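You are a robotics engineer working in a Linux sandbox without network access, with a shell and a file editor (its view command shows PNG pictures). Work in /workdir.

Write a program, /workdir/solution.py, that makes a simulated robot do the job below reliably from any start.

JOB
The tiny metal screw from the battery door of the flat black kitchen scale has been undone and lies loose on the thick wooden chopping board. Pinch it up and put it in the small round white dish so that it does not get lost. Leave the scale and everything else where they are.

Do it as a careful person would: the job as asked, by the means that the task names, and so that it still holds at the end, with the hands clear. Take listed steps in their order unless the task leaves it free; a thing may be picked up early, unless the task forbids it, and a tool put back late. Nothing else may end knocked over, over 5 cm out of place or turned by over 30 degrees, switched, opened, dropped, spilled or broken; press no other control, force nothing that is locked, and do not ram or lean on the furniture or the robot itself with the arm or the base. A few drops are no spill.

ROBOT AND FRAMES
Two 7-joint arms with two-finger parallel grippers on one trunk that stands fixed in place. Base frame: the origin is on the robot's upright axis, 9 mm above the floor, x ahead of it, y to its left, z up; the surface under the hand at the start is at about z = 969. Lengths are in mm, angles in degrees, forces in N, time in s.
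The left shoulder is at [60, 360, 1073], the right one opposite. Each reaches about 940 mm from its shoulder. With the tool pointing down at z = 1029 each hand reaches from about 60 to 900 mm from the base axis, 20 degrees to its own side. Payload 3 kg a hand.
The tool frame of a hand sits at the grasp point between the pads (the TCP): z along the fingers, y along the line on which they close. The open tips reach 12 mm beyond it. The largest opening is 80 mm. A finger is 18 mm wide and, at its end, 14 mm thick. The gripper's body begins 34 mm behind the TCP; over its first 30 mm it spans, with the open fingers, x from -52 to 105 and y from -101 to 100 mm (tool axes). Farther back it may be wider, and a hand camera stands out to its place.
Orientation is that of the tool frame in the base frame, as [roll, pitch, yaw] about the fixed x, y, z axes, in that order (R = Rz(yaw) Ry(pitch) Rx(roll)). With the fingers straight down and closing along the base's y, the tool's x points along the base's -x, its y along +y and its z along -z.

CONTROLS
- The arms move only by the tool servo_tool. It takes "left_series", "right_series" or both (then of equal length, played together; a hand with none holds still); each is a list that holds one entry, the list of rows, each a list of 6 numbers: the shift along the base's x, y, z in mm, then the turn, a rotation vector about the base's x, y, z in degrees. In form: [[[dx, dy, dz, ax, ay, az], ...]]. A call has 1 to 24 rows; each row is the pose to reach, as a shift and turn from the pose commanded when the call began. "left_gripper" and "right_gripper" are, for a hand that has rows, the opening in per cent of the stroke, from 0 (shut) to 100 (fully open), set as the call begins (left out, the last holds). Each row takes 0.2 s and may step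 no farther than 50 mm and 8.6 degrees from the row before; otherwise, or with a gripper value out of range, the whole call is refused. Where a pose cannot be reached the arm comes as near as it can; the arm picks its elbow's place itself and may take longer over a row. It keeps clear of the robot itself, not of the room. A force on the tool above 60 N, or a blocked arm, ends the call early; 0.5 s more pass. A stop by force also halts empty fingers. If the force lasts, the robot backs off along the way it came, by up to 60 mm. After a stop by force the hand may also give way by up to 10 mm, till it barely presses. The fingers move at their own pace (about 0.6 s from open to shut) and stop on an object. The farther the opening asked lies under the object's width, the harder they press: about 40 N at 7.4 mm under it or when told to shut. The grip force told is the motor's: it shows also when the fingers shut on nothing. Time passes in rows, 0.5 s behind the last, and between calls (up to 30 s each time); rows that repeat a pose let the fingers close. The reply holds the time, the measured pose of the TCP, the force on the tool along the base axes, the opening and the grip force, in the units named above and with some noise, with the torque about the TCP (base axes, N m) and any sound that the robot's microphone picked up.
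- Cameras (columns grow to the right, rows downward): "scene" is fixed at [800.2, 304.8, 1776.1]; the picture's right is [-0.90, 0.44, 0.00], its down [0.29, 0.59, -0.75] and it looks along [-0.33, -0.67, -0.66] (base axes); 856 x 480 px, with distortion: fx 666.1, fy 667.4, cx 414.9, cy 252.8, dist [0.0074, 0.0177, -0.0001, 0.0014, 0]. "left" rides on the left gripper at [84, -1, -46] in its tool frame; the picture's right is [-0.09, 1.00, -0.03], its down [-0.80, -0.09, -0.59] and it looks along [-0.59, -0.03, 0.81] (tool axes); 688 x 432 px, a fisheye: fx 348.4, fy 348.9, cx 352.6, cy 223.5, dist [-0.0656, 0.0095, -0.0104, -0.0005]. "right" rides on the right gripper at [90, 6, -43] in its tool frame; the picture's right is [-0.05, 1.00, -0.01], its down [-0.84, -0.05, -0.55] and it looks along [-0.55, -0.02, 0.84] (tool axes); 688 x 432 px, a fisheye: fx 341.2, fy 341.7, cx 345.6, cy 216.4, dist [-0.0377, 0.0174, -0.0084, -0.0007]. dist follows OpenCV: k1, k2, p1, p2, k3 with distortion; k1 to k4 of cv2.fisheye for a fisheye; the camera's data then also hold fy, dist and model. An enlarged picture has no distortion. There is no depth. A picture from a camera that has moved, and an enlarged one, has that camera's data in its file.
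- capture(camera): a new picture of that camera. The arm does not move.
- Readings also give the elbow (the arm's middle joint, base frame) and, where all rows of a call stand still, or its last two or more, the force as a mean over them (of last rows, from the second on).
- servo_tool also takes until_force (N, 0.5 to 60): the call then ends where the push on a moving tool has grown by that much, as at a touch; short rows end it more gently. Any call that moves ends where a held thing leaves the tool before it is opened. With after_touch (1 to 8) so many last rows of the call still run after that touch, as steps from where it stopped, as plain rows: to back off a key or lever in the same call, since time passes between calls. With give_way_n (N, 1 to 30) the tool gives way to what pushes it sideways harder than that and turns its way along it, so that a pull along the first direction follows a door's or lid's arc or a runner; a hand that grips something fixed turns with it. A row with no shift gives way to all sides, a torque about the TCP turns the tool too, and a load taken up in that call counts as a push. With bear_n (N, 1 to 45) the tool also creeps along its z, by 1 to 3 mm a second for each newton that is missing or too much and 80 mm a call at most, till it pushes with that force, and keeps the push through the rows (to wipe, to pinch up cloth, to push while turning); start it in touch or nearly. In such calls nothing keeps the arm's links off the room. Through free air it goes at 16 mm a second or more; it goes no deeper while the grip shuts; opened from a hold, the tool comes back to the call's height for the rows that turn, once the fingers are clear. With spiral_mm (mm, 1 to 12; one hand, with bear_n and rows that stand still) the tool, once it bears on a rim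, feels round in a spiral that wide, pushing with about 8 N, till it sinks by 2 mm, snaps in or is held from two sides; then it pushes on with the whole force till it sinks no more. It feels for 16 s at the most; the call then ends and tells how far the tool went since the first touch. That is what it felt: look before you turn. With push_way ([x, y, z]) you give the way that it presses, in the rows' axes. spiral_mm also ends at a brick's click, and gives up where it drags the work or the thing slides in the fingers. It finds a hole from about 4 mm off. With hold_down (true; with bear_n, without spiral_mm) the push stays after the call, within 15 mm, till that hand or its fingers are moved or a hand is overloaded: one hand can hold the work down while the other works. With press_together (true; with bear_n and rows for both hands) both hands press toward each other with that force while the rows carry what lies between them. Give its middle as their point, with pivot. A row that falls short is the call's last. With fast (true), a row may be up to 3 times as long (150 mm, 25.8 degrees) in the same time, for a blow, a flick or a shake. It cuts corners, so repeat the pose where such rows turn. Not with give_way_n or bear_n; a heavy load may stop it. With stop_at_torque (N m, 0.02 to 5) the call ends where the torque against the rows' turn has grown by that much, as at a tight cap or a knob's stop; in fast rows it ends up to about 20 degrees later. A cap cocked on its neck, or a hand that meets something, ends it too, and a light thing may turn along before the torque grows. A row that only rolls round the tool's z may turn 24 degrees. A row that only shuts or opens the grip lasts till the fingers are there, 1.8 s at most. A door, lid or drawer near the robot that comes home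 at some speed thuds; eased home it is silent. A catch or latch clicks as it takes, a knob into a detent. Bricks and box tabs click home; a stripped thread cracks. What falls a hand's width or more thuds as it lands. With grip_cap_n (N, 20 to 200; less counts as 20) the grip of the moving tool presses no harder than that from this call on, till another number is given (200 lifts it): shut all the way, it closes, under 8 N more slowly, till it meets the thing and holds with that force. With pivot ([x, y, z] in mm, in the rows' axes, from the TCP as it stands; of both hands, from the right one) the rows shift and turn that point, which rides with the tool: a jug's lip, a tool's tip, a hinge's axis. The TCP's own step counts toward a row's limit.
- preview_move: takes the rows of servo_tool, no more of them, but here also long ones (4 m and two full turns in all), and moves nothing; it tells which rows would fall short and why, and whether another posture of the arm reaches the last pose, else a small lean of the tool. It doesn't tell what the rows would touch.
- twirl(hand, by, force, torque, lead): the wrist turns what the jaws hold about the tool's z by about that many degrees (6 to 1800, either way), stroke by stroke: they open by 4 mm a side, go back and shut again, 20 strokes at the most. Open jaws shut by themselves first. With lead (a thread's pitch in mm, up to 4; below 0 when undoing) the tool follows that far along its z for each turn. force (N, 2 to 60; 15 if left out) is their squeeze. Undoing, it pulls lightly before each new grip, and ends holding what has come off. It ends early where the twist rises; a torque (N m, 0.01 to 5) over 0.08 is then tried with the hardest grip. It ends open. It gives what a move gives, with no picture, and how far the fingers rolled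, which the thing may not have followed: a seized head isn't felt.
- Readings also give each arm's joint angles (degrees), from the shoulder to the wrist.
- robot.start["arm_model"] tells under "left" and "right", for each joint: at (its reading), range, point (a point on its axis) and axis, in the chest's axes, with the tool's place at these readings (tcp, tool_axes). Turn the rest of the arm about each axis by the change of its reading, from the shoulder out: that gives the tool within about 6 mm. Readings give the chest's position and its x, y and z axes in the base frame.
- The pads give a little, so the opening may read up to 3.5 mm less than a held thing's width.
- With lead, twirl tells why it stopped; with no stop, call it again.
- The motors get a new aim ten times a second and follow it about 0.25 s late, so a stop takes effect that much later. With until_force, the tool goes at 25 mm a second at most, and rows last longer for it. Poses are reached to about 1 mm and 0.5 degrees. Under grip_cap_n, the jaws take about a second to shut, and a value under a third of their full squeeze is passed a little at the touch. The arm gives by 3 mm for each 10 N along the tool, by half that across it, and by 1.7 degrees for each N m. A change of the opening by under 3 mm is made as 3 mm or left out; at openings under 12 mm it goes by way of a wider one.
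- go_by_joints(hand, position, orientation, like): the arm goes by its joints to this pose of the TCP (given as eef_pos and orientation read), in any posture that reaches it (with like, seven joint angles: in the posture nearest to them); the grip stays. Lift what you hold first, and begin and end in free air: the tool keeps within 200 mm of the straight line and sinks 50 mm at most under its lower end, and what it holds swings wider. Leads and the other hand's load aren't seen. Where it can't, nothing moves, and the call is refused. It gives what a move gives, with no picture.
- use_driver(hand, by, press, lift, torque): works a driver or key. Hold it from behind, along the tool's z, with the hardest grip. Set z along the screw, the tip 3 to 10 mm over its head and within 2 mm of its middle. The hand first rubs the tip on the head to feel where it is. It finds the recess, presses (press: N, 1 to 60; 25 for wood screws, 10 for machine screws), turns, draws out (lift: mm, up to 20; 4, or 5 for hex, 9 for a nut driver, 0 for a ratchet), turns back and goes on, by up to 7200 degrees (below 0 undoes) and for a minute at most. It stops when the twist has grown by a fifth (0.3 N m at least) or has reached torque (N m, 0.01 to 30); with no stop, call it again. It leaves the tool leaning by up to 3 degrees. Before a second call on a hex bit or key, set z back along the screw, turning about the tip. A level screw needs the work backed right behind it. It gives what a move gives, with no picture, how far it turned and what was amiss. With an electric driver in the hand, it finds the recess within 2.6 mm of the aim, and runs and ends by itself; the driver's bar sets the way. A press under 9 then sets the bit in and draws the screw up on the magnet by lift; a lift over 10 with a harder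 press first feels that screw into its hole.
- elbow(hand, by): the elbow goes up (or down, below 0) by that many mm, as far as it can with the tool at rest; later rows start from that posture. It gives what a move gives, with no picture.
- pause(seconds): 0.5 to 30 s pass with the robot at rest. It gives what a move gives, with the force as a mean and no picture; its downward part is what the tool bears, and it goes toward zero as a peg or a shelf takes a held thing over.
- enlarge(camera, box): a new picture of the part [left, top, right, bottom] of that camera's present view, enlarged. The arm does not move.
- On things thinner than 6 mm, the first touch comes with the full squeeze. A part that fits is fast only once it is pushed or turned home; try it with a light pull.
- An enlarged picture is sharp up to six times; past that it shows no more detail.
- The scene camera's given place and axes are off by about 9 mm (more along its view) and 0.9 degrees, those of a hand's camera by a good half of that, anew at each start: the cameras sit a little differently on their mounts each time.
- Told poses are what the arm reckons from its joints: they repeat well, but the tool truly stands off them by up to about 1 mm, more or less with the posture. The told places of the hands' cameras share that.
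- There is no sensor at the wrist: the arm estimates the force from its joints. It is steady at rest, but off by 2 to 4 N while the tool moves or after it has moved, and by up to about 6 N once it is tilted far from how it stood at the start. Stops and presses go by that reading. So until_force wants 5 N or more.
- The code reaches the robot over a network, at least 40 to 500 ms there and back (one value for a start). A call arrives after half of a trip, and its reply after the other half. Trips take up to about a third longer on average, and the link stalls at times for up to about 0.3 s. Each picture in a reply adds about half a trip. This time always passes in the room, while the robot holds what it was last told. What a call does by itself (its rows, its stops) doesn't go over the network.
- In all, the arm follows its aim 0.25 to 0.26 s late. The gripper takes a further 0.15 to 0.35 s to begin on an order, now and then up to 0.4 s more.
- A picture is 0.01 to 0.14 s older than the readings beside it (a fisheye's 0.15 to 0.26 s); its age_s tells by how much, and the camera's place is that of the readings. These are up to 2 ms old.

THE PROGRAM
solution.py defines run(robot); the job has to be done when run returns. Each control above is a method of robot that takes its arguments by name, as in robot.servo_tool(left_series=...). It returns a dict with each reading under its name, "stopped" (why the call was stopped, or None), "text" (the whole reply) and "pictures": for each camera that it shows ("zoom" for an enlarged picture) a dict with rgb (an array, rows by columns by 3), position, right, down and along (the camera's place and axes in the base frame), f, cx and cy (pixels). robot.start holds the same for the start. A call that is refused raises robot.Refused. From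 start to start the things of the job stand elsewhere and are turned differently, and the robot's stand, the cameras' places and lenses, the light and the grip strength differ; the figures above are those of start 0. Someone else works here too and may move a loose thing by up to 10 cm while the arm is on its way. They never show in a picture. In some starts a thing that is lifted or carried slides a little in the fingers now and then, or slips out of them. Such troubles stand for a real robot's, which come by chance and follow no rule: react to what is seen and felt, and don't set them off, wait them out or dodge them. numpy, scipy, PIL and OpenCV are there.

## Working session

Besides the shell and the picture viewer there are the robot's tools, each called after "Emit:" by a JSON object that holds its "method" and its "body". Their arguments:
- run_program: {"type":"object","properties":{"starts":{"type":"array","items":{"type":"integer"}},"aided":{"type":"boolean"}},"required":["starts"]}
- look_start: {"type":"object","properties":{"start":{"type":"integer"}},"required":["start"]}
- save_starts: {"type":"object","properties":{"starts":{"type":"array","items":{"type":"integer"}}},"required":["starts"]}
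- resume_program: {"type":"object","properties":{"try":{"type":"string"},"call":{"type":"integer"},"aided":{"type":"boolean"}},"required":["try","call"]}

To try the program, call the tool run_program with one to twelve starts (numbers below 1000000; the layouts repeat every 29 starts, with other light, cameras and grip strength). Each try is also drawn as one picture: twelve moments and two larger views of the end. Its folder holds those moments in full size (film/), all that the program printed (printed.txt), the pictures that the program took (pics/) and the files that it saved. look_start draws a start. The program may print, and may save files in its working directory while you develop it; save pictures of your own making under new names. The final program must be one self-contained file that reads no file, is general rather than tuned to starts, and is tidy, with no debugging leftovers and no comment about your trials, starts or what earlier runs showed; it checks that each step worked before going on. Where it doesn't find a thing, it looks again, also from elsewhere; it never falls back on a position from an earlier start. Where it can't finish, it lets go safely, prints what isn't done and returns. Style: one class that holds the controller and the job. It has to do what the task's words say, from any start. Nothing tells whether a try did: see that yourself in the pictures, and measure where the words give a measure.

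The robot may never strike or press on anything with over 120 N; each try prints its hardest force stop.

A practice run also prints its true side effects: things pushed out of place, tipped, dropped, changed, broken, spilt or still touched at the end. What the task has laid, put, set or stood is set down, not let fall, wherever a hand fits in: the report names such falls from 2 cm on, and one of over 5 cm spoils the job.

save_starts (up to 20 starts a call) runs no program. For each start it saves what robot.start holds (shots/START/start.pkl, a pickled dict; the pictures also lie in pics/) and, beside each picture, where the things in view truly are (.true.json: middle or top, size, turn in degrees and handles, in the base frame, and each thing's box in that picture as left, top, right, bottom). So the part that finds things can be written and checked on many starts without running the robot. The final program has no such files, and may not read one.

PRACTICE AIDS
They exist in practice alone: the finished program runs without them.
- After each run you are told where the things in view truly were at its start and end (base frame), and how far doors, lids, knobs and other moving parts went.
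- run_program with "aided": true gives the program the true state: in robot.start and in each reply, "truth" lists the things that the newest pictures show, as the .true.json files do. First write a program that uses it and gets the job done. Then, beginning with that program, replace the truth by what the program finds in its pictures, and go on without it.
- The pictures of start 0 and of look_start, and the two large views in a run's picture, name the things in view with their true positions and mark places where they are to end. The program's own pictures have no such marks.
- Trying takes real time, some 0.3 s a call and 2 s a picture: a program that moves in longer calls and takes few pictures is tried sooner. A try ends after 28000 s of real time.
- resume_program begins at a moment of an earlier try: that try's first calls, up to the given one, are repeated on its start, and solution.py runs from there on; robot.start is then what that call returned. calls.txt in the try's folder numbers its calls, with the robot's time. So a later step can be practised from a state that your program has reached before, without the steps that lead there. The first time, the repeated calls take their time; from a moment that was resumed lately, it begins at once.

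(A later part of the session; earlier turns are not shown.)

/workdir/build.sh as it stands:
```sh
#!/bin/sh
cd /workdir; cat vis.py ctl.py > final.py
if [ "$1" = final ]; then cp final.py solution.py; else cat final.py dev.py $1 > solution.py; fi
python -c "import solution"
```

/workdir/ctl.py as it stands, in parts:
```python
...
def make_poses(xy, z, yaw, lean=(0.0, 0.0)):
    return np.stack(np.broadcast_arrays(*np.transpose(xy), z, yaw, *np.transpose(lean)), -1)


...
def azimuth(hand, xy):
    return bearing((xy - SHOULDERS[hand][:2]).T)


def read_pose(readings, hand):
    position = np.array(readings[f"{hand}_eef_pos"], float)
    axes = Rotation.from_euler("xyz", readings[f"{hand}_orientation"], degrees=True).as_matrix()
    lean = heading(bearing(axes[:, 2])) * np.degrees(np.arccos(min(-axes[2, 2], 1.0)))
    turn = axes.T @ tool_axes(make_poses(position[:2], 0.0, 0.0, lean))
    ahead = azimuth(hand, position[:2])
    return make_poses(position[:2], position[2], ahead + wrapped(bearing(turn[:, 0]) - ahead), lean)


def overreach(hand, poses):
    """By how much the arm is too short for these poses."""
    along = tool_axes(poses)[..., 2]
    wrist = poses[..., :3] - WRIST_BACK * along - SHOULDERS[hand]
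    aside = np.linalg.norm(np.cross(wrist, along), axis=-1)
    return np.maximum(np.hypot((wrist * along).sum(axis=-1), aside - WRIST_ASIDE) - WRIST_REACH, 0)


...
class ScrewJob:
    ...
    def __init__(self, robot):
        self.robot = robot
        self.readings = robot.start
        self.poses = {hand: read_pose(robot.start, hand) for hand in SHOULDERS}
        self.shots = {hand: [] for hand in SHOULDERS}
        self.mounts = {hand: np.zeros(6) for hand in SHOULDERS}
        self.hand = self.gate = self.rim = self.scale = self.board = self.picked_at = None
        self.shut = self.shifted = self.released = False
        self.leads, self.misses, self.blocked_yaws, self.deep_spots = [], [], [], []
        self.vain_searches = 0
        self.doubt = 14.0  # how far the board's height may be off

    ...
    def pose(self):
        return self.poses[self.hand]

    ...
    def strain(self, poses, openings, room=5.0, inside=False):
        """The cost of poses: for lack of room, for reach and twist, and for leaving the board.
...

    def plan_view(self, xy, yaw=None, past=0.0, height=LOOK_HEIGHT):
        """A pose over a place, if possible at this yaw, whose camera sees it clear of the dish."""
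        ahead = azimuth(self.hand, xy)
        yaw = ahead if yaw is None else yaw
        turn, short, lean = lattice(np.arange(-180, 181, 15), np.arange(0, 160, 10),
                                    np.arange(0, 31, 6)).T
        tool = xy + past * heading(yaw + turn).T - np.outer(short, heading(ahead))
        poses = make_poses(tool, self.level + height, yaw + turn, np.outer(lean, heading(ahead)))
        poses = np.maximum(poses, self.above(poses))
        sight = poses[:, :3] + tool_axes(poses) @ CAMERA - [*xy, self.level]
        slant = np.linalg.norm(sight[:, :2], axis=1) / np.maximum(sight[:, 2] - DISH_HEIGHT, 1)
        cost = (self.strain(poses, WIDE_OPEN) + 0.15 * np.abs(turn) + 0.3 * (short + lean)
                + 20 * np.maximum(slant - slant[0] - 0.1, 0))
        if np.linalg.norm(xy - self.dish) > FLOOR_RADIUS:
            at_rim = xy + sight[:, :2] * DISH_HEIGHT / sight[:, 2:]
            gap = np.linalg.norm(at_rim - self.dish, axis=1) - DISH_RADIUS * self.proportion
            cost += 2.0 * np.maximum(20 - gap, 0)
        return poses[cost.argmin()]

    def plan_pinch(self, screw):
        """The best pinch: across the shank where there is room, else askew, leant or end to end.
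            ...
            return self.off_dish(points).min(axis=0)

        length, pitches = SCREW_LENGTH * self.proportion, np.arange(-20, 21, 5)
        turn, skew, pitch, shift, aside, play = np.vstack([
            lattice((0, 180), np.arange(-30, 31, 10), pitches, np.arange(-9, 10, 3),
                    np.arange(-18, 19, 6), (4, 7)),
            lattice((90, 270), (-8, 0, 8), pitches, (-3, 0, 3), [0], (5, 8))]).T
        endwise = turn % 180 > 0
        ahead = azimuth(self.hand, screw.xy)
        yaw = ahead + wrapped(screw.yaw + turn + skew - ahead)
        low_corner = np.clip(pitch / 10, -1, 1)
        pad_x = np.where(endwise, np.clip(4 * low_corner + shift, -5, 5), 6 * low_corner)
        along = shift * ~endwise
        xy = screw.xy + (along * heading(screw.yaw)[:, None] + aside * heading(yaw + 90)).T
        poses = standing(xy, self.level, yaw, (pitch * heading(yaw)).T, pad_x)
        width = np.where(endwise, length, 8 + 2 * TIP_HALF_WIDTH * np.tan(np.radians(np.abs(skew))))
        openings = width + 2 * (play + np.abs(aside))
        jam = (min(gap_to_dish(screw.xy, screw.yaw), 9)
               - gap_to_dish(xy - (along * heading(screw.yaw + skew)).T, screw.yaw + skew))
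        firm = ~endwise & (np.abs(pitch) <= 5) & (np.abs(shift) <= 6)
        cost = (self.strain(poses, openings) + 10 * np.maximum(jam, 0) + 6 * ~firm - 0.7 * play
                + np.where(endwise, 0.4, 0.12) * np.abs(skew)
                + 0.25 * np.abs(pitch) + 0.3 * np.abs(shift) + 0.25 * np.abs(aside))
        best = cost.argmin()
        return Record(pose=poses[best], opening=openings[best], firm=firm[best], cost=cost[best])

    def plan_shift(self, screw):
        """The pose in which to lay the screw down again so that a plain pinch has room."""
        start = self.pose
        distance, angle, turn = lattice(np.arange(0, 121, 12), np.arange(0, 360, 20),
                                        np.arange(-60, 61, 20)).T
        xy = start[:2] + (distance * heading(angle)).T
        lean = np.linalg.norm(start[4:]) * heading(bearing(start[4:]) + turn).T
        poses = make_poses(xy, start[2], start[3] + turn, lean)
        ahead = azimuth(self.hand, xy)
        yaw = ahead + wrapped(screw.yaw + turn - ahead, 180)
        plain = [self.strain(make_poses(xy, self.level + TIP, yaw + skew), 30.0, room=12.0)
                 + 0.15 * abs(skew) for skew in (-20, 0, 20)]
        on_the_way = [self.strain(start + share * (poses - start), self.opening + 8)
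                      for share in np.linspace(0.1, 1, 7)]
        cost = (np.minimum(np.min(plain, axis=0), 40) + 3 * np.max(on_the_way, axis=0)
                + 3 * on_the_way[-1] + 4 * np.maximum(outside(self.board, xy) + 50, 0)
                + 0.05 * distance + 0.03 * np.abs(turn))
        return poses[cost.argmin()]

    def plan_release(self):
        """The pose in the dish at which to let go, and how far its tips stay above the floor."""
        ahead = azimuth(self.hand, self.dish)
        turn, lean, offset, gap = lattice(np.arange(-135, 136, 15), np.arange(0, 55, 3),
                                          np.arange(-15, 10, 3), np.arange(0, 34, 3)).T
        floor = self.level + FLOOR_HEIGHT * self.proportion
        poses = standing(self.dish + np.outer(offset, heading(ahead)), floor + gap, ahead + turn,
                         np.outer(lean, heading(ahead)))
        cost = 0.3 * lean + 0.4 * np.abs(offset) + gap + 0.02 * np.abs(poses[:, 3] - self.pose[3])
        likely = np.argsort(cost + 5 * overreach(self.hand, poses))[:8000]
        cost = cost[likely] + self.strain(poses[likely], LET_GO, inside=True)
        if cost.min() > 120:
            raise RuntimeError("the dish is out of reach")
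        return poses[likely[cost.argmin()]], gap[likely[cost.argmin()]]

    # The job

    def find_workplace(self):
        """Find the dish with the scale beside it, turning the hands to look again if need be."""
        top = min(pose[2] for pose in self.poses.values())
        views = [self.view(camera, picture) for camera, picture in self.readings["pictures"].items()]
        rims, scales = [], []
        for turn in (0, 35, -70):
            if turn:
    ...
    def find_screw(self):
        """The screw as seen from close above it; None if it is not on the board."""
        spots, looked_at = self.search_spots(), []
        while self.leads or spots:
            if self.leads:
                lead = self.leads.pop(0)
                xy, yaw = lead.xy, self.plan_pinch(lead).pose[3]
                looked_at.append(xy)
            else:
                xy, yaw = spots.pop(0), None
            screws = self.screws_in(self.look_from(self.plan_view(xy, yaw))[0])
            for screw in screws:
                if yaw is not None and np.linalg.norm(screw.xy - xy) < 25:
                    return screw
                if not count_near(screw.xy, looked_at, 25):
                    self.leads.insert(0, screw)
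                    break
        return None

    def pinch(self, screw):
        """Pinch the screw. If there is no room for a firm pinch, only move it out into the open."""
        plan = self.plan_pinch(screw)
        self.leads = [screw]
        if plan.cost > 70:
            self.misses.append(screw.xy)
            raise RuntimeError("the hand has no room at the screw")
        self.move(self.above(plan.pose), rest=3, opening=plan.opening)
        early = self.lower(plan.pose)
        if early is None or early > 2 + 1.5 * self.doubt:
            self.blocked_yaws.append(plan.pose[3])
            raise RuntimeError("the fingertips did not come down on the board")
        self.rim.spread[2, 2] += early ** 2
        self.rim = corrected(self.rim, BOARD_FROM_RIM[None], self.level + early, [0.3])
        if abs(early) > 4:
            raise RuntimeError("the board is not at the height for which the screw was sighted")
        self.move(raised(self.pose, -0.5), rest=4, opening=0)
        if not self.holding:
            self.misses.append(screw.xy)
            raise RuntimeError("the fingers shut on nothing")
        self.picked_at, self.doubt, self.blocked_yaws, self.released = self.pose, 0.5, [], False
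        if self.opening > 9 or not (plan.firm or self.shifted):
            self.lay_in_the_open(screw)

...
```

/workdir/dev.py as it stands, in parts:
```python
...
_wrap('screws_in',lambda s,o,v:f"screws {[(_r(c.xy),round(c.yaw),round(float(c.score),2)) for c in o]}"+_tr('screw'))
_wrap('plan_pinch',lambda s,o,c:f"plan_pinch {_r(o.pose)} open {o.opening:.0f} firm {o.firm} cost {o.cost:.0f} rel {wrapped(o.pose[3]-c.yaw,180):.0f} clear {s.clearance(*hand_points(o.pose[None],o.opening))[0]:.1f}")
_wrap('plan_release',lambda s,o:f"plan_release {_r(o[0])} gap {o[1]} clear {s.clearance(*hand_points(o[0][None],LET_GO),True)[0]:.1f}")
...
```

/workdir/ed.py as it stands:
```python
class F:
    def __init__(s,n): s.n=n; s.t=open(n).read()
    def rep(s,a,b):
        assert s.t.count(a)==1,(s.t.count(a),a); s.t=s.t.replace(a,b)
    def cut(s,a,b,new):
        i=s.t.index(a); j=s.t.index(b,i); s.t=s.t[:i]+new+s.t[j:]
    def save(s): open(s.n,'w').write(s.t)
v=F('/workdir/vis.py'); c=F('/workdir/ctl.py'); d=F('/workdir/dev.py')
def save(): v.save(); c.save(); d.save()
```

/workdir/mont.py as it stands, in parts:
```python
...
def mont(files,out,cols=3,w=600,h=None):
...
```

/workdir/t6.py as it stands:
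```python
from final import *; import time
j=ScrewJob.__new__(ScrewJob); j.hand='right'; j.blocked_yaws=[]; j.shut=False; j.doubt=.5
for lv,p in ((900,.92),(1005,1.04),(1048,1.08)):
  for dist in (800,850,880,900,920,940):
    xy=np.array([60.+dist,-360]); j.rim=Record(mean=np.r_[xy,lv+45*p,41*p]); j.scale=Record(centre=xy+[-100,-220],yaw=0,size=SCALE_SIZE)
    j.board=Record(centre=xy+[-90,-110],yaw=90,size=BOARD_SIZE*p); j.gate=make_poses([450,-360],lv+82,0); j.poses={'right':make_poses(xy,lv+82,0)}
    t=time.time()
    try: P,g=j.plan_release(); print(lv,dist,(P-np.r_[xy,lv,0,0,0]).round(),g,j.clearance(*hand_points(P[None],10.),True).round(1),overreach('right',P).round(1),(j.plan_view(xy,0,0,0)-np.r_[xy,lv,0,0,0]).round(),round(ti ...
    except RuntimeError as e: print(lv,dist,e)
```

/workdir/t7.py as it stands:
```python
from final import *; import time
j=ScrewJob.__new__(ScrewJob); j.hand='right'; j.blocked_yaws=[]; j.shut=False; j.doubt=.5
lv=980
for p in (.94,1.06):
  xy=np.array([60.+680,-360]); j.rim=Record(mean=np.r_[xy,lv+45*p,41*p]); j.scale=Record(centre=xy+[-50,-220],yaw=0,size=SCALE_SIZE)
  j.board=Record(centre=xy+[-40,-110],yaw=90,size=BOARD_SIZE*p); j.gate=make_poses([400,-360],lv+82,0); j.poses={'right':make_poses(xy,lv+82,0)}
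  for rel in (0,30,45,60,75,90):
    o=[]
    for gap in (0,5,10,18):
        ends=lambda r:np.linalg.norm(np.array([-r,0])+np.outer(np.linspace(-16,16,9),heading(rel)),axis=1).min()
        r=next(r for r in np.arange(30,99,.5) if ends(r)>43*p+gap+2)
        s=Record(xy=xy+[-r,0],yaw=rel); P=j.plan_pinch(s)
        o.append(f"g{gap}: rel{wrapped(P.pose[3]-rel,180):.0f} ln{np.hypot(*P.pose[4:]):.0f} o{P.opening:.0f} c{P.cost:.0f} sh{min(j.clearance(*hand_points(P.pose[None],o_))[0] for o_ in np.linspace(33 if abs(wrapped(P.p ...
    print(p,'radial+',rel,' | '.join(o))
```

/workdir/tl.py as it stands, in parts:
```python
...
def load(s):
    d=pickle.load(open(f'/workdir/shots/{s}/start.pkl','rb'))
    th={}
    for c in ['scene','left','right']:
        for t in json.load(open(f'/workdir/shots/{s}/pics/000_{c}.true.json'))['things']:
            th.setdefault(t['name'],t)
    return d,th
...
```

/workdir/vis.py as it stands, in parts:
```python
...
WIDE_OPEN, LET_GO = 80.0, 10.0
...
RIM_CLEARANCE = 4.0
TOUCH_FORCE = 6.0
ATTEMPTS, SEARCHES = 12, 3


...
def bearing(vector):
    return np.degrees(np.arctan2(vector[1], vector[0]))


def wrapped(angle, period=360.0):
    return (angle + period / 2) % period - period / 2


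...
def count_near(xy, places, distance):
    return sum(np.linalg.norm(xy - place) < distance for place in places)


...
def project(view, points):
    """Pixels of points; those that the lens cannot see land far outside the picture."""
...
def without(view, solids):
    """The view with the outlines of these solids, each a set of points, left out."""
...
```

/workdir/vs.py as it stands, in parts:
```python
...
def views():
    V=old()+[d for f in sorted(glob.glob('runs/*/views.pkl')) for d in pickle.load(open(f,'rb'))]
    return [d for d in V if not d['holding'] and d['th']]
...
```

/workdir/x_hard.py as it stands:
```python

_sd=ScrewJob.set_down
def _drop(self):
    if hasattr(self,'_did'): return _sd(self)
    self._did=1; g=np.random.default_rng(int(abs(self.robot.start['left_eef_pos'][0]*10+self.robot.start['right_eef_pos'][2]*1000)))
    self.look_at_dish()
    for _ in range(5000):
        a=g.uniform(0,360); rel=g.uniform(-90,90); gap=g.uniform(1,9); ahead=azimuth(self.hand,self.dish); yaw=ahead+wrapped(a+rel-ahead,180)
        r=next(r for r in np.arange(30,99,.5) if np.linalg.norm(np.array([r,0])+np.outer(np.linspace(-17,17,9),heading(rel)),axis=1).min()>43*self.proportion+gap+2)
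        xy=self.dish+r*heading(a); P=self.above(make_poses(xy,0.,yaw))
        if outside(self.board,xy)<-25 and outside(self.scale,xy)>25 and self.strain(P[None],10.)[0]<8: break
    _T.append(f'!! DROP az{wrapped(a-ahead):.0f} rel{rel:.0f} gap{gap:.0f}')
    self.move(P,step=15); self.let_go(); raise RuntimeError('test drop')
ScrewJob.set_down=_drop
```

```bash
cd /workdir && export OMP_NUM_THREADS=1 OPENBLAS_NUM_THREADS=1; echo "import resource; print(resource.getrusage(0).ru_maxrss//1000,'MB')" >> t7.py; time python t7.py
```

```text
0.94 radial+ 0 g0: rel0 ln0 o34 c-3 sh6.6 cl7.4 | g5: rel0 ln0 o34 c-3 sh7.4 cl7.4 | g10: rel0 ln0 o34 c-3 sh8.3 cl8.3 | g18: rel0 ln0 o34 c-3 sh15.4 cl15.4
0.94 radial+ 30 g0: rel0 ln0 o22 c0 sh2.6 cl2.8 | g5: rel0 ln0 o22 c-2 sh4.0 cl4.4 | g10: rel0 ln0 o22 c-3 sh5.3 cl5.5 | g18: rel10 ln0 o25 c-3 sh5.6 cl5.6
0.94 radial+ 45 g0: rel-20 ln0 o53 c11 sh1.4 cl1.8 | g5: rel-10 ln0 o37 c6 sh1.2 cl1.6 | g10: rel-10 ln0 o25 c-1 sh5.3 cl5.4 | g18: rel0 ln0 o22 c-2 sh6.1 cl6.1
0.94 radial+ 60 g0: rel-30 ln0 o62 c60 sh-2.0 cl-1.5 | g5: rel-30 ln0 o68 c19 sh2.3 cl2.7 | g10: rel-90 ln0 o46 c6 sh2.2 cl2.7 | g18: rel-20 ln0 o29 c0 sh5.1 cl5.1
0.94 radial+ 75 g0: rel-82 ln0 o46 c44 sh-3.5 cl-1.2 | g5: rel-82 ln0 o46 c8 sh1.6 cl3.5 | g10: rel-90 ln0 o46 c5 sh3.8 cl4.6 | g18: rel-90 ln0 o46 c4 sh7.4 cl7.4
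0.94 radial+ 90 g0: rel-90 ln0 o46 c20 sh-2.7 cl0.4 | g5: rel-90 ln0 o46 c3 sh1.9 cl4.7 | g10: rel-90 ln0 o46 c2 sh3.8 cl6.4 | g18: rel-90 ln0 o46 c2 sh7.4 cl7.4
1.06 radial+ 0 g0: rel0 ln0 o22 c-3 sh4.4 cl4.4 | g5: rel0 ln0 o22 c-4 sh4.6 cl4.6 | g10: rel0 ln0 o22 c-5 sh4.6 cl4.6 | g18: rel0 ln0 o22 c-5 sh4.6 cl4.6
1.06 radial+ 30 g0: rel-10 ln5 o37 c9 sh1.1 cl1.1 | g5: rel-10 ln5 o37 c2 sh3.5 cl3.5 | g10: rel-20 ln0 o41 c-1 sh4.3 cl4.3 | g18: rel0 ln0 o22 c-3 sh4.6 cl4.6
1.06 radial+ 45 g0: rel-30 ln5 o68 c15 sh1.1 cl1.1 | g5: rel-30 ln5 o68 c11 sh1.5 cl1.5 | g10: rel-30 ln5 o56 c5 sh3.8 cl3.8 | g18: rel-20 ln0 o29 c-1 sh4.6 cl4.6
1.06 radial+ 60 g0: rel-82 ln0 o49 c79 sh-4.1 cl-3.8 | g5: rel-82 ln5 o49 c26 sh0.1 cl0.2 | g10: rel-82 ln10 o49 c9 sh2.9 cl2.9 | g18: rel-30 ln5 o32 c3 sh3.5 cl3.5
1.06 radial+ 75 g0: rel-82 ln5 o49 c46 sh-4.2 cl-1.4 | g5: rel-82 ln20 o49 c14 sh-0.9 cl1.6 | g10: rel-90 ln10 o49 c7 sh1.5 cl2.3 | g18: rel-90 ln5 o49 c3 sh5.2 cl5.2
1.06 radial+ 90 g0: rel-90 ln5 o49 c31 sh-3.3 cl-0.5 | g5: rel-90 ln10 o49 c5 sh-0.4 cl3.1 | g10: rel-90 ln10 o49 c3 sh1.5 cl4.9 | g18: rel-90 ln0 o49 c2 sh3.4 cl3.4
517 MB
real	1m13.095s
user	0m52.604s
sys	0m10.452s
```

```bash
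cd /workdir && python - <<'E'
from ed import *
c.rep('''    def plan_view''','''    def cheapest(self, poses, openings, costs, inside=False):
        """Which pose has the least sum of cost and strain; raises where none will do."""
        least, sums = costs + 5.0 * overreach(self.hand, poses), np.full(len(poses), WORST_COST)
        for part in np.array_split(np.argsort(least), len(poses) // 1500 + 1):
            if least[part[0]] < sums.min():
                sums[part] = costs[part] + self.strain(poses[part], openings[part], inside=inside)
        if sums.min() >= WORST_COST:
            raise RuntimeError("the hand lacks the room or the reach")
        return sums.argmin()

    def plan_view''')
c.cut('        cost = (self.strain(poses, openings) + 10','    def plan_shift','''        costs = (10 * np.maximum(jam, 0) + 6 * ~firm + np.where(endwise, 0.4, 0.12) * np.abs(skew)
                 + 0.25 * np.abs(pitch) + 0.3 * np.abs(shift) + 0.35 * np.abs(aside) - 0.7 * play)
        best = self.cheapest(poses, openings, costs)
        return Record(pose=poses[best], opening=openings[best], firm=firm[best])

''')
c.cut('        cost = 0.3 * lean + 0.4','    # The job','''        costs = 0.3 * lean + 0.4 * np.abs(offset) + gap + 0.02 * np.abs(poses[:, 3] - self.pose[3])
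        best = self.cheapest(poses, np.full(len(poses), LET_GO), costs, inside=True)
        return poses[best], gap[best]

''')
c.rep('''        if plan.cost > 70:
            self.misses.append(screw.xy)
            raise RuntimeError("the hand has no room at the screw")
''','')
c.rep('''        plan = self.plan_pinch(screw)
''','''        self.tried.append(screw.xy)
        plan = self.plan_pinch(screw)
''')
c.rep('''            self.misses.append(screw.xy)
''','')
c.t=c.t.replace('self.misses','self.tried')
c.rep('0.1 * count_near(screw.xy, self.tried, 10)','0.05 * count_near(screw.xy, self.tried, 10)')
c.rep('''        self.picked_at, self.doubt, self.blocked_yaws, self.released = self.pose, 0.5, [], False
''','''        self.picked_at, self.doubt, self.released = self.pose, 0.5, False
        self.tried, self.blocked_yaws, self.vain_searches = [], [], 0
''')
v.rep('TOUCH_FORCE = 6.0\n','TOUCH_FORCE = 6.0\nWORST_COST = 200.0\n')
d.rep('cost {o.cost:.0f}','cost {s.strain(o.pose[None],o.opening)[0]:.0f}')
save()
E
./build.sh x_hard.py; export OMP_NUM_THREADS=1 OPENBLAS_NUM_THREADS=1; sed -i 's/ c{P.cost:.0f}//' t7.py; time python t7.py | tail -4; python t6.py | tail -3
```

```text
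1.06 radial+ 60 g0: rel-82 ln0 o49 sh-4.1 cl-3.8 | g5: rel-82 ln5 o49 sh0.1 cl0.2 | g10: rel-82 ln10 o49 sh2.9 cl2.9 | g18: rel-30 ln5 o32 sh3.5 cl3.5
1.06 radial+ 75 g0: rel-82 ln5 o49 sh-4.2 cl-1.4 | g5: rel-82 ln20 o49 sh-0.9 cl1.6 | g10: rel-90 ln10 o49 sh1.5 cl2.3 | g18: rel-90 ln5 o49 sh5.2 cl5.2
1.06 radial+ 90 g0: rel-90 ln5 o49 sh-3.3 cl-0.5 | g5: rel-90 ln10 o49 sh-0.4 cl3.1 | g10: rel-90 ln10 o49 sh1.5 cl4.9 | g18: rel-90 ln0 o49 sh3.4 cl3.4
145 MB
1048 900 [-8.  0. 40.  0. 39.  0.] 21.0 [3.] 0.2 [ -50.    0.   75. -105.   30.    0.] 1.2
1048 920 [-23.   0.  49.   0.  42.   0.] 30.0 [3.8] 0.0 [ -70.    0.   75. -105.   30.    0.] 1.1
1048 940 [-25.   0.  58. -45.  54.   0.] 33.0 [0.4] 0.0 [ -90.    0.   74. -120.   30.    0.] 0.6
real	0m16.710s
user	0m14.184s
sys	0m0.878s
```

```bash
cd /workdir && python - <<'E'
from ed import *
c.rep('xy, yaw = lead.xy, self.plan_pinch(lead).pose[3]','xy, yaw = lead.xy, handy_yaw(self.hand, lead.xy, lead.yaw, 180)')
c.rep('''def read_pose''','''def handy_yaw(hand, xy, yaw, period=360.0):
    """Of the yaws that differ by whole periods, the one that twists the wrist least."""
    return azimuth(hand, xy) + wrapped(yaw - azimuth(hand, xy), period)


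def read_pose''')
c.rep('''    ahead = azimuth(hand, position[:2])
    return make_poses(position[:2], position[2], ahead + wrapped(bearing(turn[:, 0]) - ahead), lean)''','''    yaw = handy_yaw(hand, position[:2], bearing(turn[:, 0]))
    return make_poses(position[:2], position[2], yaw, lean)''')
c.rep('''        ahead = azimuth(self.hand, screw.xy)
        yaw = ahead + wrapped(screw.yaw + turn + skew - ahead)
''','''        yaw = handy_yaw(self.hand, screw.xy, screw.yaw + turn + skew)
''')
c.rep('''        ahead = azimuth(self.hand, xy)
        yaw = ahead + wrapped(screw.yaw + turn - ahead, 180)
''','''        yaw = handy_yaw(self.hand, xy, screw.yaw + turn, 180)
''')
save()
E
sed -i 's/rel=g.uniform(-90,90); gap=g.uniform(1,9)/rel=g.uniform(35,90)*g.choice([-1,1]); gap=g.uniform(0,5)/' x_hard.py; ./build.sh x_hard.py
```

```text
(no output)
```

Emit:
{"method": "run_program", "body": {"starts": [15,27,28,30,32,33], "aided": true}}

```text
start 15: the program ran to its end; ended at 168 s after 64 calls; force stops 0; side effects: none; picture: runs/015_start15/film.png
truly, at the start (base frame, mm): screw middle [601.0, -379.0, 1043.0], turned 23.0 degrees; ramekin middle [712.0, -327.0, 1063.0], turned 56.0 degrees; kitchen scale middle [520.0, -502.0, 1048.0], turned 39.0 degrees; kitchen scale tare button middle [614.0, -535.0, 1059.0], slid to -0.0 (shut 0.0, open 2.0); chopping board middle [597.0, -432.0, 1009.0], turned -141.0 degrees
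truly, at the end (base frame, mm): screw middle [711.0, -326.0, 1045.0], turned 90.0 degrees; ramekin middle [713.0, -327.0, 1063.0], turned 56.0 degrees; kitchen scale middle [520.0, -503.0, 1048.0], turned 39.0 degrees; chopping board middle [597.0, -432.0, 1009.0], turned -141.0 degrees; kitchen scale tare button middle [614.0, -535.0, 1059.0], slid to -0.0 (shut 0.0, open 2.0); oven mode dial middle [181.0, -536.0, 868.0], turned to -0.0 degrees (shut 0.0, open 270.0)
truly, parts that move: kitchen scale tare button slides from 0 (shut) to 2 (open) mm: -0 at the start, -0 to -0 on the way, -0 at the end; oven mode dial turns from 0 (shut) to 270 (open) degrees: -0 at the start, -0 to -0 on the way, -0 at the end; microwave start button slides from 0 (shut) to 2 (open) mm: -0 at the start, -0 to -0 on the way, -0 at the end; microwave time dial turns from 0 (shut) to 240 (open) degrees: 0 at the start, 0 to 0 on the way, 0 at the end; microwave stop button slides from 0 (shut) to 2 (open) mm: -0 at the start, -0 to -0 on the way, -0 at the end; toaster cancel button slides from 0 (shut) to 2 (open) mm: -0 at the start, -0 to -0 on the way, -0 at the end; toaster lever slides from 0 (shut) to 82 (open) mm: -0 at the start, -0 to -0 on the way, -0 at the end; toaster browning dial turns from 0 (shut) to 250 (open) degrees: 100 at the start, 100 to 100 on the way, 100 at the end
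Trying again: test drop
The screw lies in the dish.

start 27: the program ran to its end; ended at 209 s after 83 calls; force stops 0; side effects: none; picture: runs/015_start27/film.png
truly, at the start (base frame, mm): screw middle [636.0, -155.0, 924.0], turned -65.0 degrees; ramekin middle [766.0, -152.0, 942.0], turned 14.0 degrees; kitchen scale middle [568.0, -319.0, 929.0], turned 49.0 degrees; kitchen scale tare button middle [655.0, -334.0, 939.0], slid to -0.0 (shut 0.0, open 2.0); chopping board middle [625.0, -247.0, 895.0], turned -131.0 degrees; microwave door middle [935.0, 100.0, 997.0], turned to 0.0 degrees (shut 0.0, open 100.0)
truly, at the end (base frame, mm): screw middle [698.0, -215.0, 927.0], turned -78.0 degrees; ramekin middle [702.0, -216.0, 942.0], turned 9.0 degrees; kitchen scale middle [568.0, -319.0, 929.0], turned 48.0 degrees; chopping board middle [626.0, -247.0, 895.0], turned -132.0 degrees; kitchen scale tare button middle [655.0, -334.0, 939.0], slid to -0.0 (shut 0.0, open 2.0); oven mode dial middle [285.0, -459.0, 770.0], turned to 0.0 degrees (shut 0.0, open 270.0)
truly, parts that move: kitchen scale tare button slides from 0 (shut) to 2 (open) mm: -0 at the start, -0 to -0 on the way, -0 at the end; microwave door turns from 0 (shut) to 100 (open) degrees: 0 at the start, 0 to 0 on the way, 0 at the end; oven mode dial turns from 0 (shut) to 270 (open) degrees: 0 at the start, 0 to 0 on the way, 0 at the end; microwave start button slides from 0 (shut) to 2 (open) mm: -0 at the start, -0 to -0 on the way, -0 at the end; microwave stop button slides from 0 (shut) to 2 (open) mm: -0 at the start, -0 to -0 on the way, -0 at the end; microwave time dial turns from 0 (shut) to 240 (open) degrees: 0 at the start, 0 to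 0 on the way, 0 at the end; toaster lever slides from 0 (shut) to 72 (open) mm: -0 at the start, -0 to -0 on the way, -0 at the end; toaster browning dial turns from 0 (shut) to 250 (open) degrees: 100 at the start, 100 to 100 on the way, 100 at the end
Trying again: test drop
The screw lies in the dish.

start 28: the program ran to its end; ended at 433 s after 208 calls; force stops 0; side effects: none; picture: runs/015_start28/film.png
truly, at the start (base frame, mm): screw middle [633.0, 208.0, 904.0], turned 23.0 degrees; ramekin middle [754.0, 219.0, 922.0], turned -20.0 degrees; kitchen scale middle [674.0, 63.0, 909.0], turned 83.0 degrees; chopping board middle [680.0, 155.0, 875.0], turned -97.0 degrees; microwave stop button middle [771.0, 534.0, 985.0], slid to -0.0 (shut 0.0, open 2.0); microwave start button middle [797.0, 507.0, 985.0], slid to -0.0 (shut 0.0, open 2.0); kitchen scale tare button middle [752.0, 99.0, 919.0], slid to -0.0 (shut 0.0, open 2.0); microwave door middle [647.0, 683.0, 976.0], turned to 0.0 degrees (shut 0.0, open 100.0); microwave time dial middle [779.0, 516.0, 917.0], turned to 0.0 degrees (shut 0.0, open 240.0)
truly, at the end (base frame, mm): screw middle [764.0, 177.0, 904.0], turned 107.0 degrees; ramekin middle [754.0, 219.0, 922.0], turned -20.0 degrees; chopping board middle [680.0, 155.0, 875.0], turned -97.0 degrees; kitchen scale middle [674.0, 63.0, 909.0], turned 83.0 degrees; kitchen scale tare button middle [752.0, 99.0, 919.0], slid to -0.0 (shut 0.0, open 2.0)
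truly, parts that move: microwave stop button slides from 0 (shut) to 2 (open) mm: -0 at the start, -0 to -0 on the way, -0 at the end; microwave start button slides from 0 (shut) to 2 (open) mm: -0 at the start, -0 to -0 on the way, -0 at the end; kitchen scale tare button slides from 0 (shut) to 2 (open) mm: -0 at the start, -0 to -0 on the way, -0 at the end; microwave door turns from 0 (shut) to 100 (open) degrees: 0 at the start, 0 to 0 on the way, 0 at the end; microwave time dial turns from 0 (shut) to 240 (open) degrees: 0 at the start, 0 to 0 on the way, 0 at the end; toaster cancel button slides from 0 (shut) to 2 (open) mm: -0 at the start, -0 to -0 on the way, -0 at the end; toaster lever slides from 0 (shut) to 71 (open) mm: -0 at the start, -0 to -0 on the way, -0 at the end; toaster browning dial turns from 0 (shut) to 250 (open) degrees: 100 at the start, 100 to 100 on the way, 100 at the end
Trying again: test drop
Trying again: the fingers shut on nothing
Trying again: the fingers shut on nothing
Trying again: the fingers shut on nothing
Trying again: the fingertips did not come down on the board
Trying again: the fingers shut on nothing
Trying again: the fingers shut on nothing
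Trying again: the fingers shut on nothing
Trying again: the fingers shut on nothing
Trying again: the fingers shut on nothing
Not done: the screw is not in the dish.

start 30: the program ran to its end; ended at 142 s after 56 calls; force stops 0; side effects: none; picture: runs/015_start30/film.png
truly, at the start (base frame, mm): screw middle [717.0, -156.0, 928.0], turned -84.0 degrees; ramekin middle [857.0, -194.0, 946.0], turned 3.0 degrees; kitchen scale middle [649.0, -323.0, 933.0], turned 41.0 degrees; kitchen scale tare button middle [734.0, -350.0, 943.0], slid to -0.0 (shut 0.0, open 2.0); chopping board middle [717.0, -258.0, 898.0], turned -139.0 degrees; microwave door middle [937.0, 139.0, 1002.0], turned to 0.0 degrees (shut 0.0, open 100.0)
truly, at the end (base frame, mm): screw middle [814.0, -156.0, 931.0], turned 105.0 degrees; ramekin middle [813.0, -157.0, 946.0], turned 2.0 degrees; kitchen scale middle [649.0, -323.0, 933.0], turned 41.0 degrees; chopping board middle [717.0, -258.0, 898.0], turned -139.0 degrees; kitchen scale tare button middle [734.0, -350.0, 943.0], slid to -0.0 (shut 0.0, open 2.0); oven mode dial middle [321.0, -483.0, 771.0], turned to 0.0 degrees (shut 0.0, open 270.0); kitchen roll middle [865.0, -478.0, 988.0], turned -125.0 degrees; kitchen roll stand middle [865.0, -478.0, 1016.0], turned -125.0 degrees
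truly, parts that move: kitchen scale tare button slides from 0 (shut) to 2 (open) mm: -0 at the start, -0 to -0 on the way, -0 at the end; microwave door turns from 0 (shut) to 100 (open) degrees: 0 at the start, 0 to 0 on the way, 0 at the end; oven mode dial turns from 0 (shut) to 270 (open) degrees: 0 at the start, 0 to 0 on the way, 0 at the end; microwave start button slides from 0 (shut) to 2 (open) mm: -0 at the start, -0 to -0 on the way, -0 at the end; microwave time dial turns from 0 (shut) to 240 (open) degrees: 0 at the start, 0 to 0 on the way, 0 at the end; microwave stop button slides from 0 (shut) to 2 (open) mm: -0 at the start, -0 to -0 on the way, -0 at the end; toaster lever slides from 0 (shut) to 74 (open) mm: -0 at the start, -0 to -0 on the way, -0 at the end; toaster cancel button slides from 0 (shut) to 2 (open) mm: -0 at the start, -0 to -0 on the way, -0 at the end
Trying again: test drop
The screw lies in the dish.

start 32: the program ran to its end; ended at 148 s after 62 calls; force stops 0; side effects: none; picture: runs/015_start32/film.png
truly, at the start (base frame, mm): screw middle [349.0, 289.0, 1038.0], turned -58.0 degrees; ramekin middle [482.0, 297.0, 1058.0], turned 48.0 degrees; microwave stop button middle [470.0, 538.0, 1130.0], slid to -0.0 (shut 0.0, open 2.0); microwave start button middle [503.0, 511.0, 1130.0], slid to -0.0 (shut 0.0, open 2.0); kitchen scale middle [420.0, 113.0, 1044.0], turned 90.0 degrees; kitchen scale tare button middle [504.0, 164.0, 1054.0], slid to -0.0 (shut 0.0, open 2.0); microwave door middle [310.0, 691.0, 1120.0], turned to 0.0 degrees (shut 0.0, open 100.0); microwave time dial middle [481.0, 518.0, 1052.0], turned to 0.0 degrees (shut 0.0, open 240.0); speaker middle [422.0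, 792.0, 1283.0], turned -40.0 degrees; speaker stand middle [456.0, 775.0, 1323.0], turned -40.0 degrees; chopping board middle [415.0, 216.0, 1005.0], turned -90.0 degrees; pepper mill button middle [717.0, -33.0, 1153.0], slid to -0.0 (shut 0.0, open 2.0)
truly, at the end (base frame, mm): screw middle [475.0, 286.0, 1042.0], turned -100.0 degrees; ramekin middle [481.0, 286.0, 1058.0], turned 50.0 degrees; chopping board middle [415.0, 216.0, 1005.0], turned -90.0 degrees; kitchen scale tare button middle [504.0, 163.0, 1054.0], slid to -0.0 (shut 0.0, open 2.0); kitchen scale middle [420.0, 112.0, 1044.0], turned 90.0 degrees; microwave start button middle [503.0, 511.0, 1130.0], slid to -0.0 (shut 0.0, open 2.0); microwave time dial middle [481.0, 518.0, 1052.0], turned to 0.0 degrees (shut 0.0, open 240.0); microwave stop button middle [470.0, 538.0, 1130.0], slid to -0.0 (shut 0.0, open 2.0); toaster cancel button middle [698.0, 255.0, 1016.0], slid to -0.0 (shut 0.0, open 2.0); toaster lever middle [730.0, 352.0, 1111.0], slid to -0.0 (shut 0.0, open 81.0); toaster middle [731.0, 384.0, 1077.0], turned 0.0 degrees; microwave door middle [310.0, 691.0, 1120.0], turned to 0.0 degrees (shut 0.0, open 100.0); toaster browning dial middle [762.0, 250.0, 1016.0], turned to 100.0 degrees (shut 0.0, open 250.0); kitchen roll middle [762.0, 155.0, 1104.0], turned -31.0 degrees; kitchen roll stand middle [762.0, 155.0, 1134.0], turned -31.0 degrees
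truly, parts that move: microwave stop button slides from 0 (shut) to 2 (open) mm: -0 at the start, -0 to -0 on the way, -0 at the end; microwave start button slides from 0 (shut) to 2 (open) mm: -0 at the start, -0 to -0 on the way, -0 at the end; kitchen scale tare button slides from 0 (shut) to 2 (open) mm: -0 at the start, -0 to -0 on the way, -0 at the end; microwave door turns from 0 (shut) to 100 (open) degrees: 0 at the start, 0 to 0 on the way, 0 at the end; microwave time dial turns from 0 (shut) to 240 (open) degrees: 0 at the start, 0 to 0 on the way, 0 at the end; pepper mill button slides from 0 (shut) to 2 (open) mm: -0 at the start, -0 to -0 on the way, -0 at the end; toaster cancel button slides from 0 (shut) to 2 (open) mm: -0 at the start, -0 to -0 on the way, -0 at the end; toaster lever slides from 0 (shut) to 81 (open) mm: -0 at the start, -0 to -0 on the way, -0 at the end
Trying again: the board is not at the height for which the screw was sighted
Trying again: test drop
The screw lies in the dish.

start 33: the program ran to its end; ended at 424 s after 195 calls; force stops 0; side effects: none; picture: runs/015_start33/film.png
truly, at the start (base frame, mm): screw middle [576.0, 331.0, 1028.0], turned 128.0 degrees; ramekin middle [683.0, 337.0, 1049.0], turned -72.0 degrees
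truly, at the end (base frame, mm): screw middle [642.0, 310.0, 1027.0], turned 115.0 degrees; ramekin middle [683.0, 337.0, 1049.0], turned -72.0 degrees; chopping board middle [647.0, 247.0, 995.0], turned -94.0 degrees; kitchen scale middle [644.0, 143.0, 1034.0], turned 86.0 degrees; kitchen scale tare button middle [732.0, 189.0, 1045.0], slid to -0.0 (shut 0.0, open 2.0)
truly, parts that move: kitchen scale tare button slides from 0 (shut) to 2 (open) mm: -0 at the start, -0 to -0 on the way, -0 at the end; microwave start button slides from 0 (shut) to 2 (open) mm: -0 at the start, -0 to -0 on the way, -0 at the end; microwave time dial turns from 0 (shut) to 240 (open) degrees: 0 at the start, 0 to 0 on the way, 0 at the end; microwave stop button slides from 0 (shut) to 2 (open) mm: -0 at the start, -0 to -0 on the way, -0 at the end; toaster cancel button slides from 0 (shut) to 2 (open) mm: -0 at the start, -0 to -0 on the way, -0 at the end; toaster lever slides from 0 (shut) to 81 (open) mm: -0 at the start, -0 to -0 on the way, -0 at the end; salt mill button slides from 0 (shut) to 2 (open) mm: -0 at the start, -0 to -0 on the way, -0 at the end; toaster browning dial turns from 0 (shut) to 250 (open) degrees: 100 at the start, 100 to 100 on the way, 100 at the end
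Trying again: test drop
Trying again: the fingers shut on nothing
Trying again: the fingertips did not come down on the board
Trying again: the fingers shut on nothing
Trying again: the fingers shut on nothing
Trying again: the fingers shut on nothing
Trying again: the fingers shut on nothing
Trying again: the fingers shut on nothing
Trying again: the fingers shut on nothing
Not done: the screw is not in the dish.
```

```bash
cd /workdir && python sm.py runs/015_* | sed 's/ dz.*<!! DROP/ DROP/' | cut -c1-900
```

```text
015_start15 DROP az-81 rel-88 gap1> d.50/1 s.5/4 d.74/1 s.59/3 P(y-63 ln5 open50 WEAK cost2 rel90 clear3.7)>0.05 o33.1 SHIFT[-64.3, -54.0, 0.0] edge -89>0.70 o33.1 dX.31/1 s.67/2 P(y19 ln0 open22 cost1 rel0 clear7.6)>0.07 o2.6 d.58/2 R(y3 ln0 gap0.0 clear4.1)>0.27 o2.6 d.49/4 <in dish True>
015_start27 DROP az-125 rel-70 gap4> d.65/0 s.6/7 d.73/1 s d.77/1 s.39/1 d.70/1 s d.78/1 s.38/5 d.67/1 s.43/6 d.66/0 s d.63/0 s d.59/0 s d.59/0 s d.63/1 s d.59/1 s.46/9 d.65/1 s.43/6 <in dish False> d.76/0 s.42/5 P(y26 ln0 open68 WEAK cost43 rel30 clear-1.2)>0.13 o2.2 SHIFT[-64.3, 54.0, 40.0] edge -107>0.70 o2.2 d.62/3 s.75/1 P(y68 ln0 open22 cost1 rel0 clear6.7)>0.15 o2.2 d.61/3 R(y13 ln0 gap0.0 clear4.0)>0.11 o2.2 d.66/1 <in dish True>
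015_start28 DROP az-68 rel-84 gap4> d.67/3 s d.74/2 s d.77/2 s d.66/2 s d.65/2 s d.71/2 s d.69/2 s d.43/1 s d.46/1 s d.63/1 s.38/167 <in dish False> dX.29/1 s.55/270,.49/239 dX.12/1 s.36/263,.34/254 dX.07/1 s.41/223,.35/248 dX.25/1 s.39/273,.35/235 dX.17/1 s.39/239,.39/244 P(y-98 ln0 open22 cost1 rel0 clear8.0)>-0.0 o0.0 dX.16/1 s.39/274,.37/215 dX.09/1 s.38/284,.36/278 P(y-82 ln0 open32 cost5 rel-30 clear5.1)>-0.0 o0.0 dX.14/1 s.33/283 P(y-77 ln0 open25 cost6 rel-10 clear5.5)>-0.0 o0.0 dX.13/1 s.33/206 dX.33/1 s.33/130 dX.32/1 s.6/5 d.76/1 s d.45/1 s.42/92,.41/278 d.82/1 s.51/7 d.61/1 s.32/100 d.68/1 s.4/268 d.79/1 s d.76/2 s d.47/2 s d.65/2 s d.66/2 s d.72/1 s d.64/1 s.39/209,.38/167 <in dish False> dX.23/1 s.48/259,.48/272 dX.17/1 s.44/244,.38/146 dX.15/1 s.45/145,.4/239 dX.42/1 s.62/4,.43/226 d.75/1 s.48/198,.27/96 d.68/1 s.41/268,.32/100 dX.30/1 s.45/45,.42/218 d.77/1 s d.63/1 s.28/
015_start30 DROP az100 rel-60 gap3> d.62/2 s.64/4 d.68/2 s.42/2 P(y85 ln0 open68 WEAK cost8 rel30 clear2.3)>0.34 o5.6 SHIFT[-55.2, -46.3, 60.0] edge -45>0.30 o5.6 d.73/1 s.79/2 P(y-28 ln0 open22 cost1 rel0 clear12.8)>0.00 o2.2 d.64/2 R(y15 ln0 gap0.0 clear4.8)>-0.1 o2.2 d.61/1 s d.62/1 <in dish True>
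015_start32 DROP az66 rel-52 gap2> dX.39/1 s d.66/1 s.39/2 d.67/2 s.4/4 P(y38 ln10 open68 WEAK cost9 rel30 clear3.2)>0.01 o6.8 SHIFT[-36.0, 0.0, 60.0] edge -80>0.40 o7.0 d.69/3 d.70/2 s.43/2 P(y94 ln5 open22 cost2 rel-0 clear3.9)>0.25 o2.9 d.64/1 R(y-10 ln0 gap0.0 clear3.8)>1.95 o2.9 d.55/2 <in dish True>
015_start33 DROP az-148 rel79 gap4> d.62/0 s d.56/1 s d.74/1 s d.65/1 s d.46/1 s d.73/0 s d.49/2 s d.74/1 s d.60/1 s d.67/1 s d.66/1 s d.46/1 s <in dish False> d.73/0 s.38/225,.33/210 dX.23/0 s.42/224 P(y-4 ln5 open50 WEAK cost123 rel-90 clear-6.6)>1.64 o0.0 dX.25/0 s.33/222 P(y-4 ln5 open50 WEAK cost167 rel-90 clear-9.1)>16.8 o49.8 dX.26/0 s d.76/1 s.44/241,.35/201 dX.27/1 s d.69/1 s d.73/1 s.33/209 d.56/1 s.35/185 d.51/1 s d.68/1 s.34/261 dX.07/1 s.52/239,.5/206 dX.16/1 s d.67/2 s d.63/1 s d.61/2 s d.55/2 s.38/4 d.56/3 s.41/270 dX.06/3 s d.52/2 s.61/201,.34/227 <in dish False> dX.25/2 s.33/269,.32/285 dX.05/2 s.29/280 P(y-102 ln0 open49 WEAK cost14 rel82 clear3.2)>-1.4 o0.0 dX.04/1 s.27/249 dX.14/1 s.33/270,.31/232 dX.02/1 s d.47/1 s.39/192,.37/3 dX.24/1 s.39/288,.31/231 dX.08/1 s.37/287 P(y-24 ln0 open53 cost22 rel-20 clear6.6)>0.01 o0.0 dX.03/1 s.38/286 P(y-24 ln0 open53 cost22 rel-2
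```

```bash
cd /workdir && export OMP_NUM_THREADS=1 OPENBLAS_NUM_THREADS=1; time python replay.py runs/014_* runs/015_* 2>&1 | tail -3; cat > near.py <<'E'
"""collects views in which the screw lies near the dish's foot, and some without."""
import pickle,glob; from final import *
o=[]
for f in sorted(glob.glob('runs/01[1-9]*/views.pkl')):
    for i,d in enumerate(pickle.load(open(f,'rb'))):
        if d['holding'] or not d['found'] or d['view'].model!='fisheye': continue
        d['i']=i; o.append(d)
pickle.dump(o,open('near.pkl','wb')); print(len(o))
E
python near.py; python - <<'E'
import pickle; from final import *; from mont import mont
V=pickle.load(open('near.pkl','rb')); ims=[]; seen={}
for d in V:
    S=np.array(d['th']['screw']['centre']); D=d['rim'].mean; r=np.linalg.norm(S[:2]-D[:2])/D[3]*41
    a=abs(wrapped(bearing(S[:2]-D[:2])-bearing(d['view'].place[:2]-S[:2])))
    if 40<r<57 and a<75 and np.linalg.norm(d['view'].place[:2]-S[:2])<130 and seen.get(d['run'],0)<3:
        seen[d['run']]=seen.get(d['run'],0)+1
        q=project(d['view'],S); im=cv2.resize(cv2.getRectSubPix(d['view'].rgb[...,::-1].copy(),(150,120),tuple(q.tolist())),None,fx=2,fy=2,interpolation=cv2.INTER_CUBIC)
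        cv2.putText(im,f"{d['run'][1:]}:{d['i']} r{r:.0f} a{a:.0f}",(3,15),0,.5,(0,255,255),1); ims.append(im)
print(len(ims)); mont(ims[:20],'v/a.png',5,300)
L=pickle.load(open('runs/015_start32/log.pkl','rb')); last=None
for n,k,r in L:
    for t in r.get('truth',[]):
        if t['name']=='ramekin' and t['centre']!=last: last=t['centre']; print(r.get('clock'),last,r.get('left_opening'))
E
```

```text
320
10
0.0 [482.0, 297.0, 1058.0] 80.0
99.7 [481.0, 287.0, 1058.0] 6.8
127.0 [481.0, 286.0, 1058.0] 2.9
real	6m8.393s
user	8m8.918s
sys	0m17.240s
```

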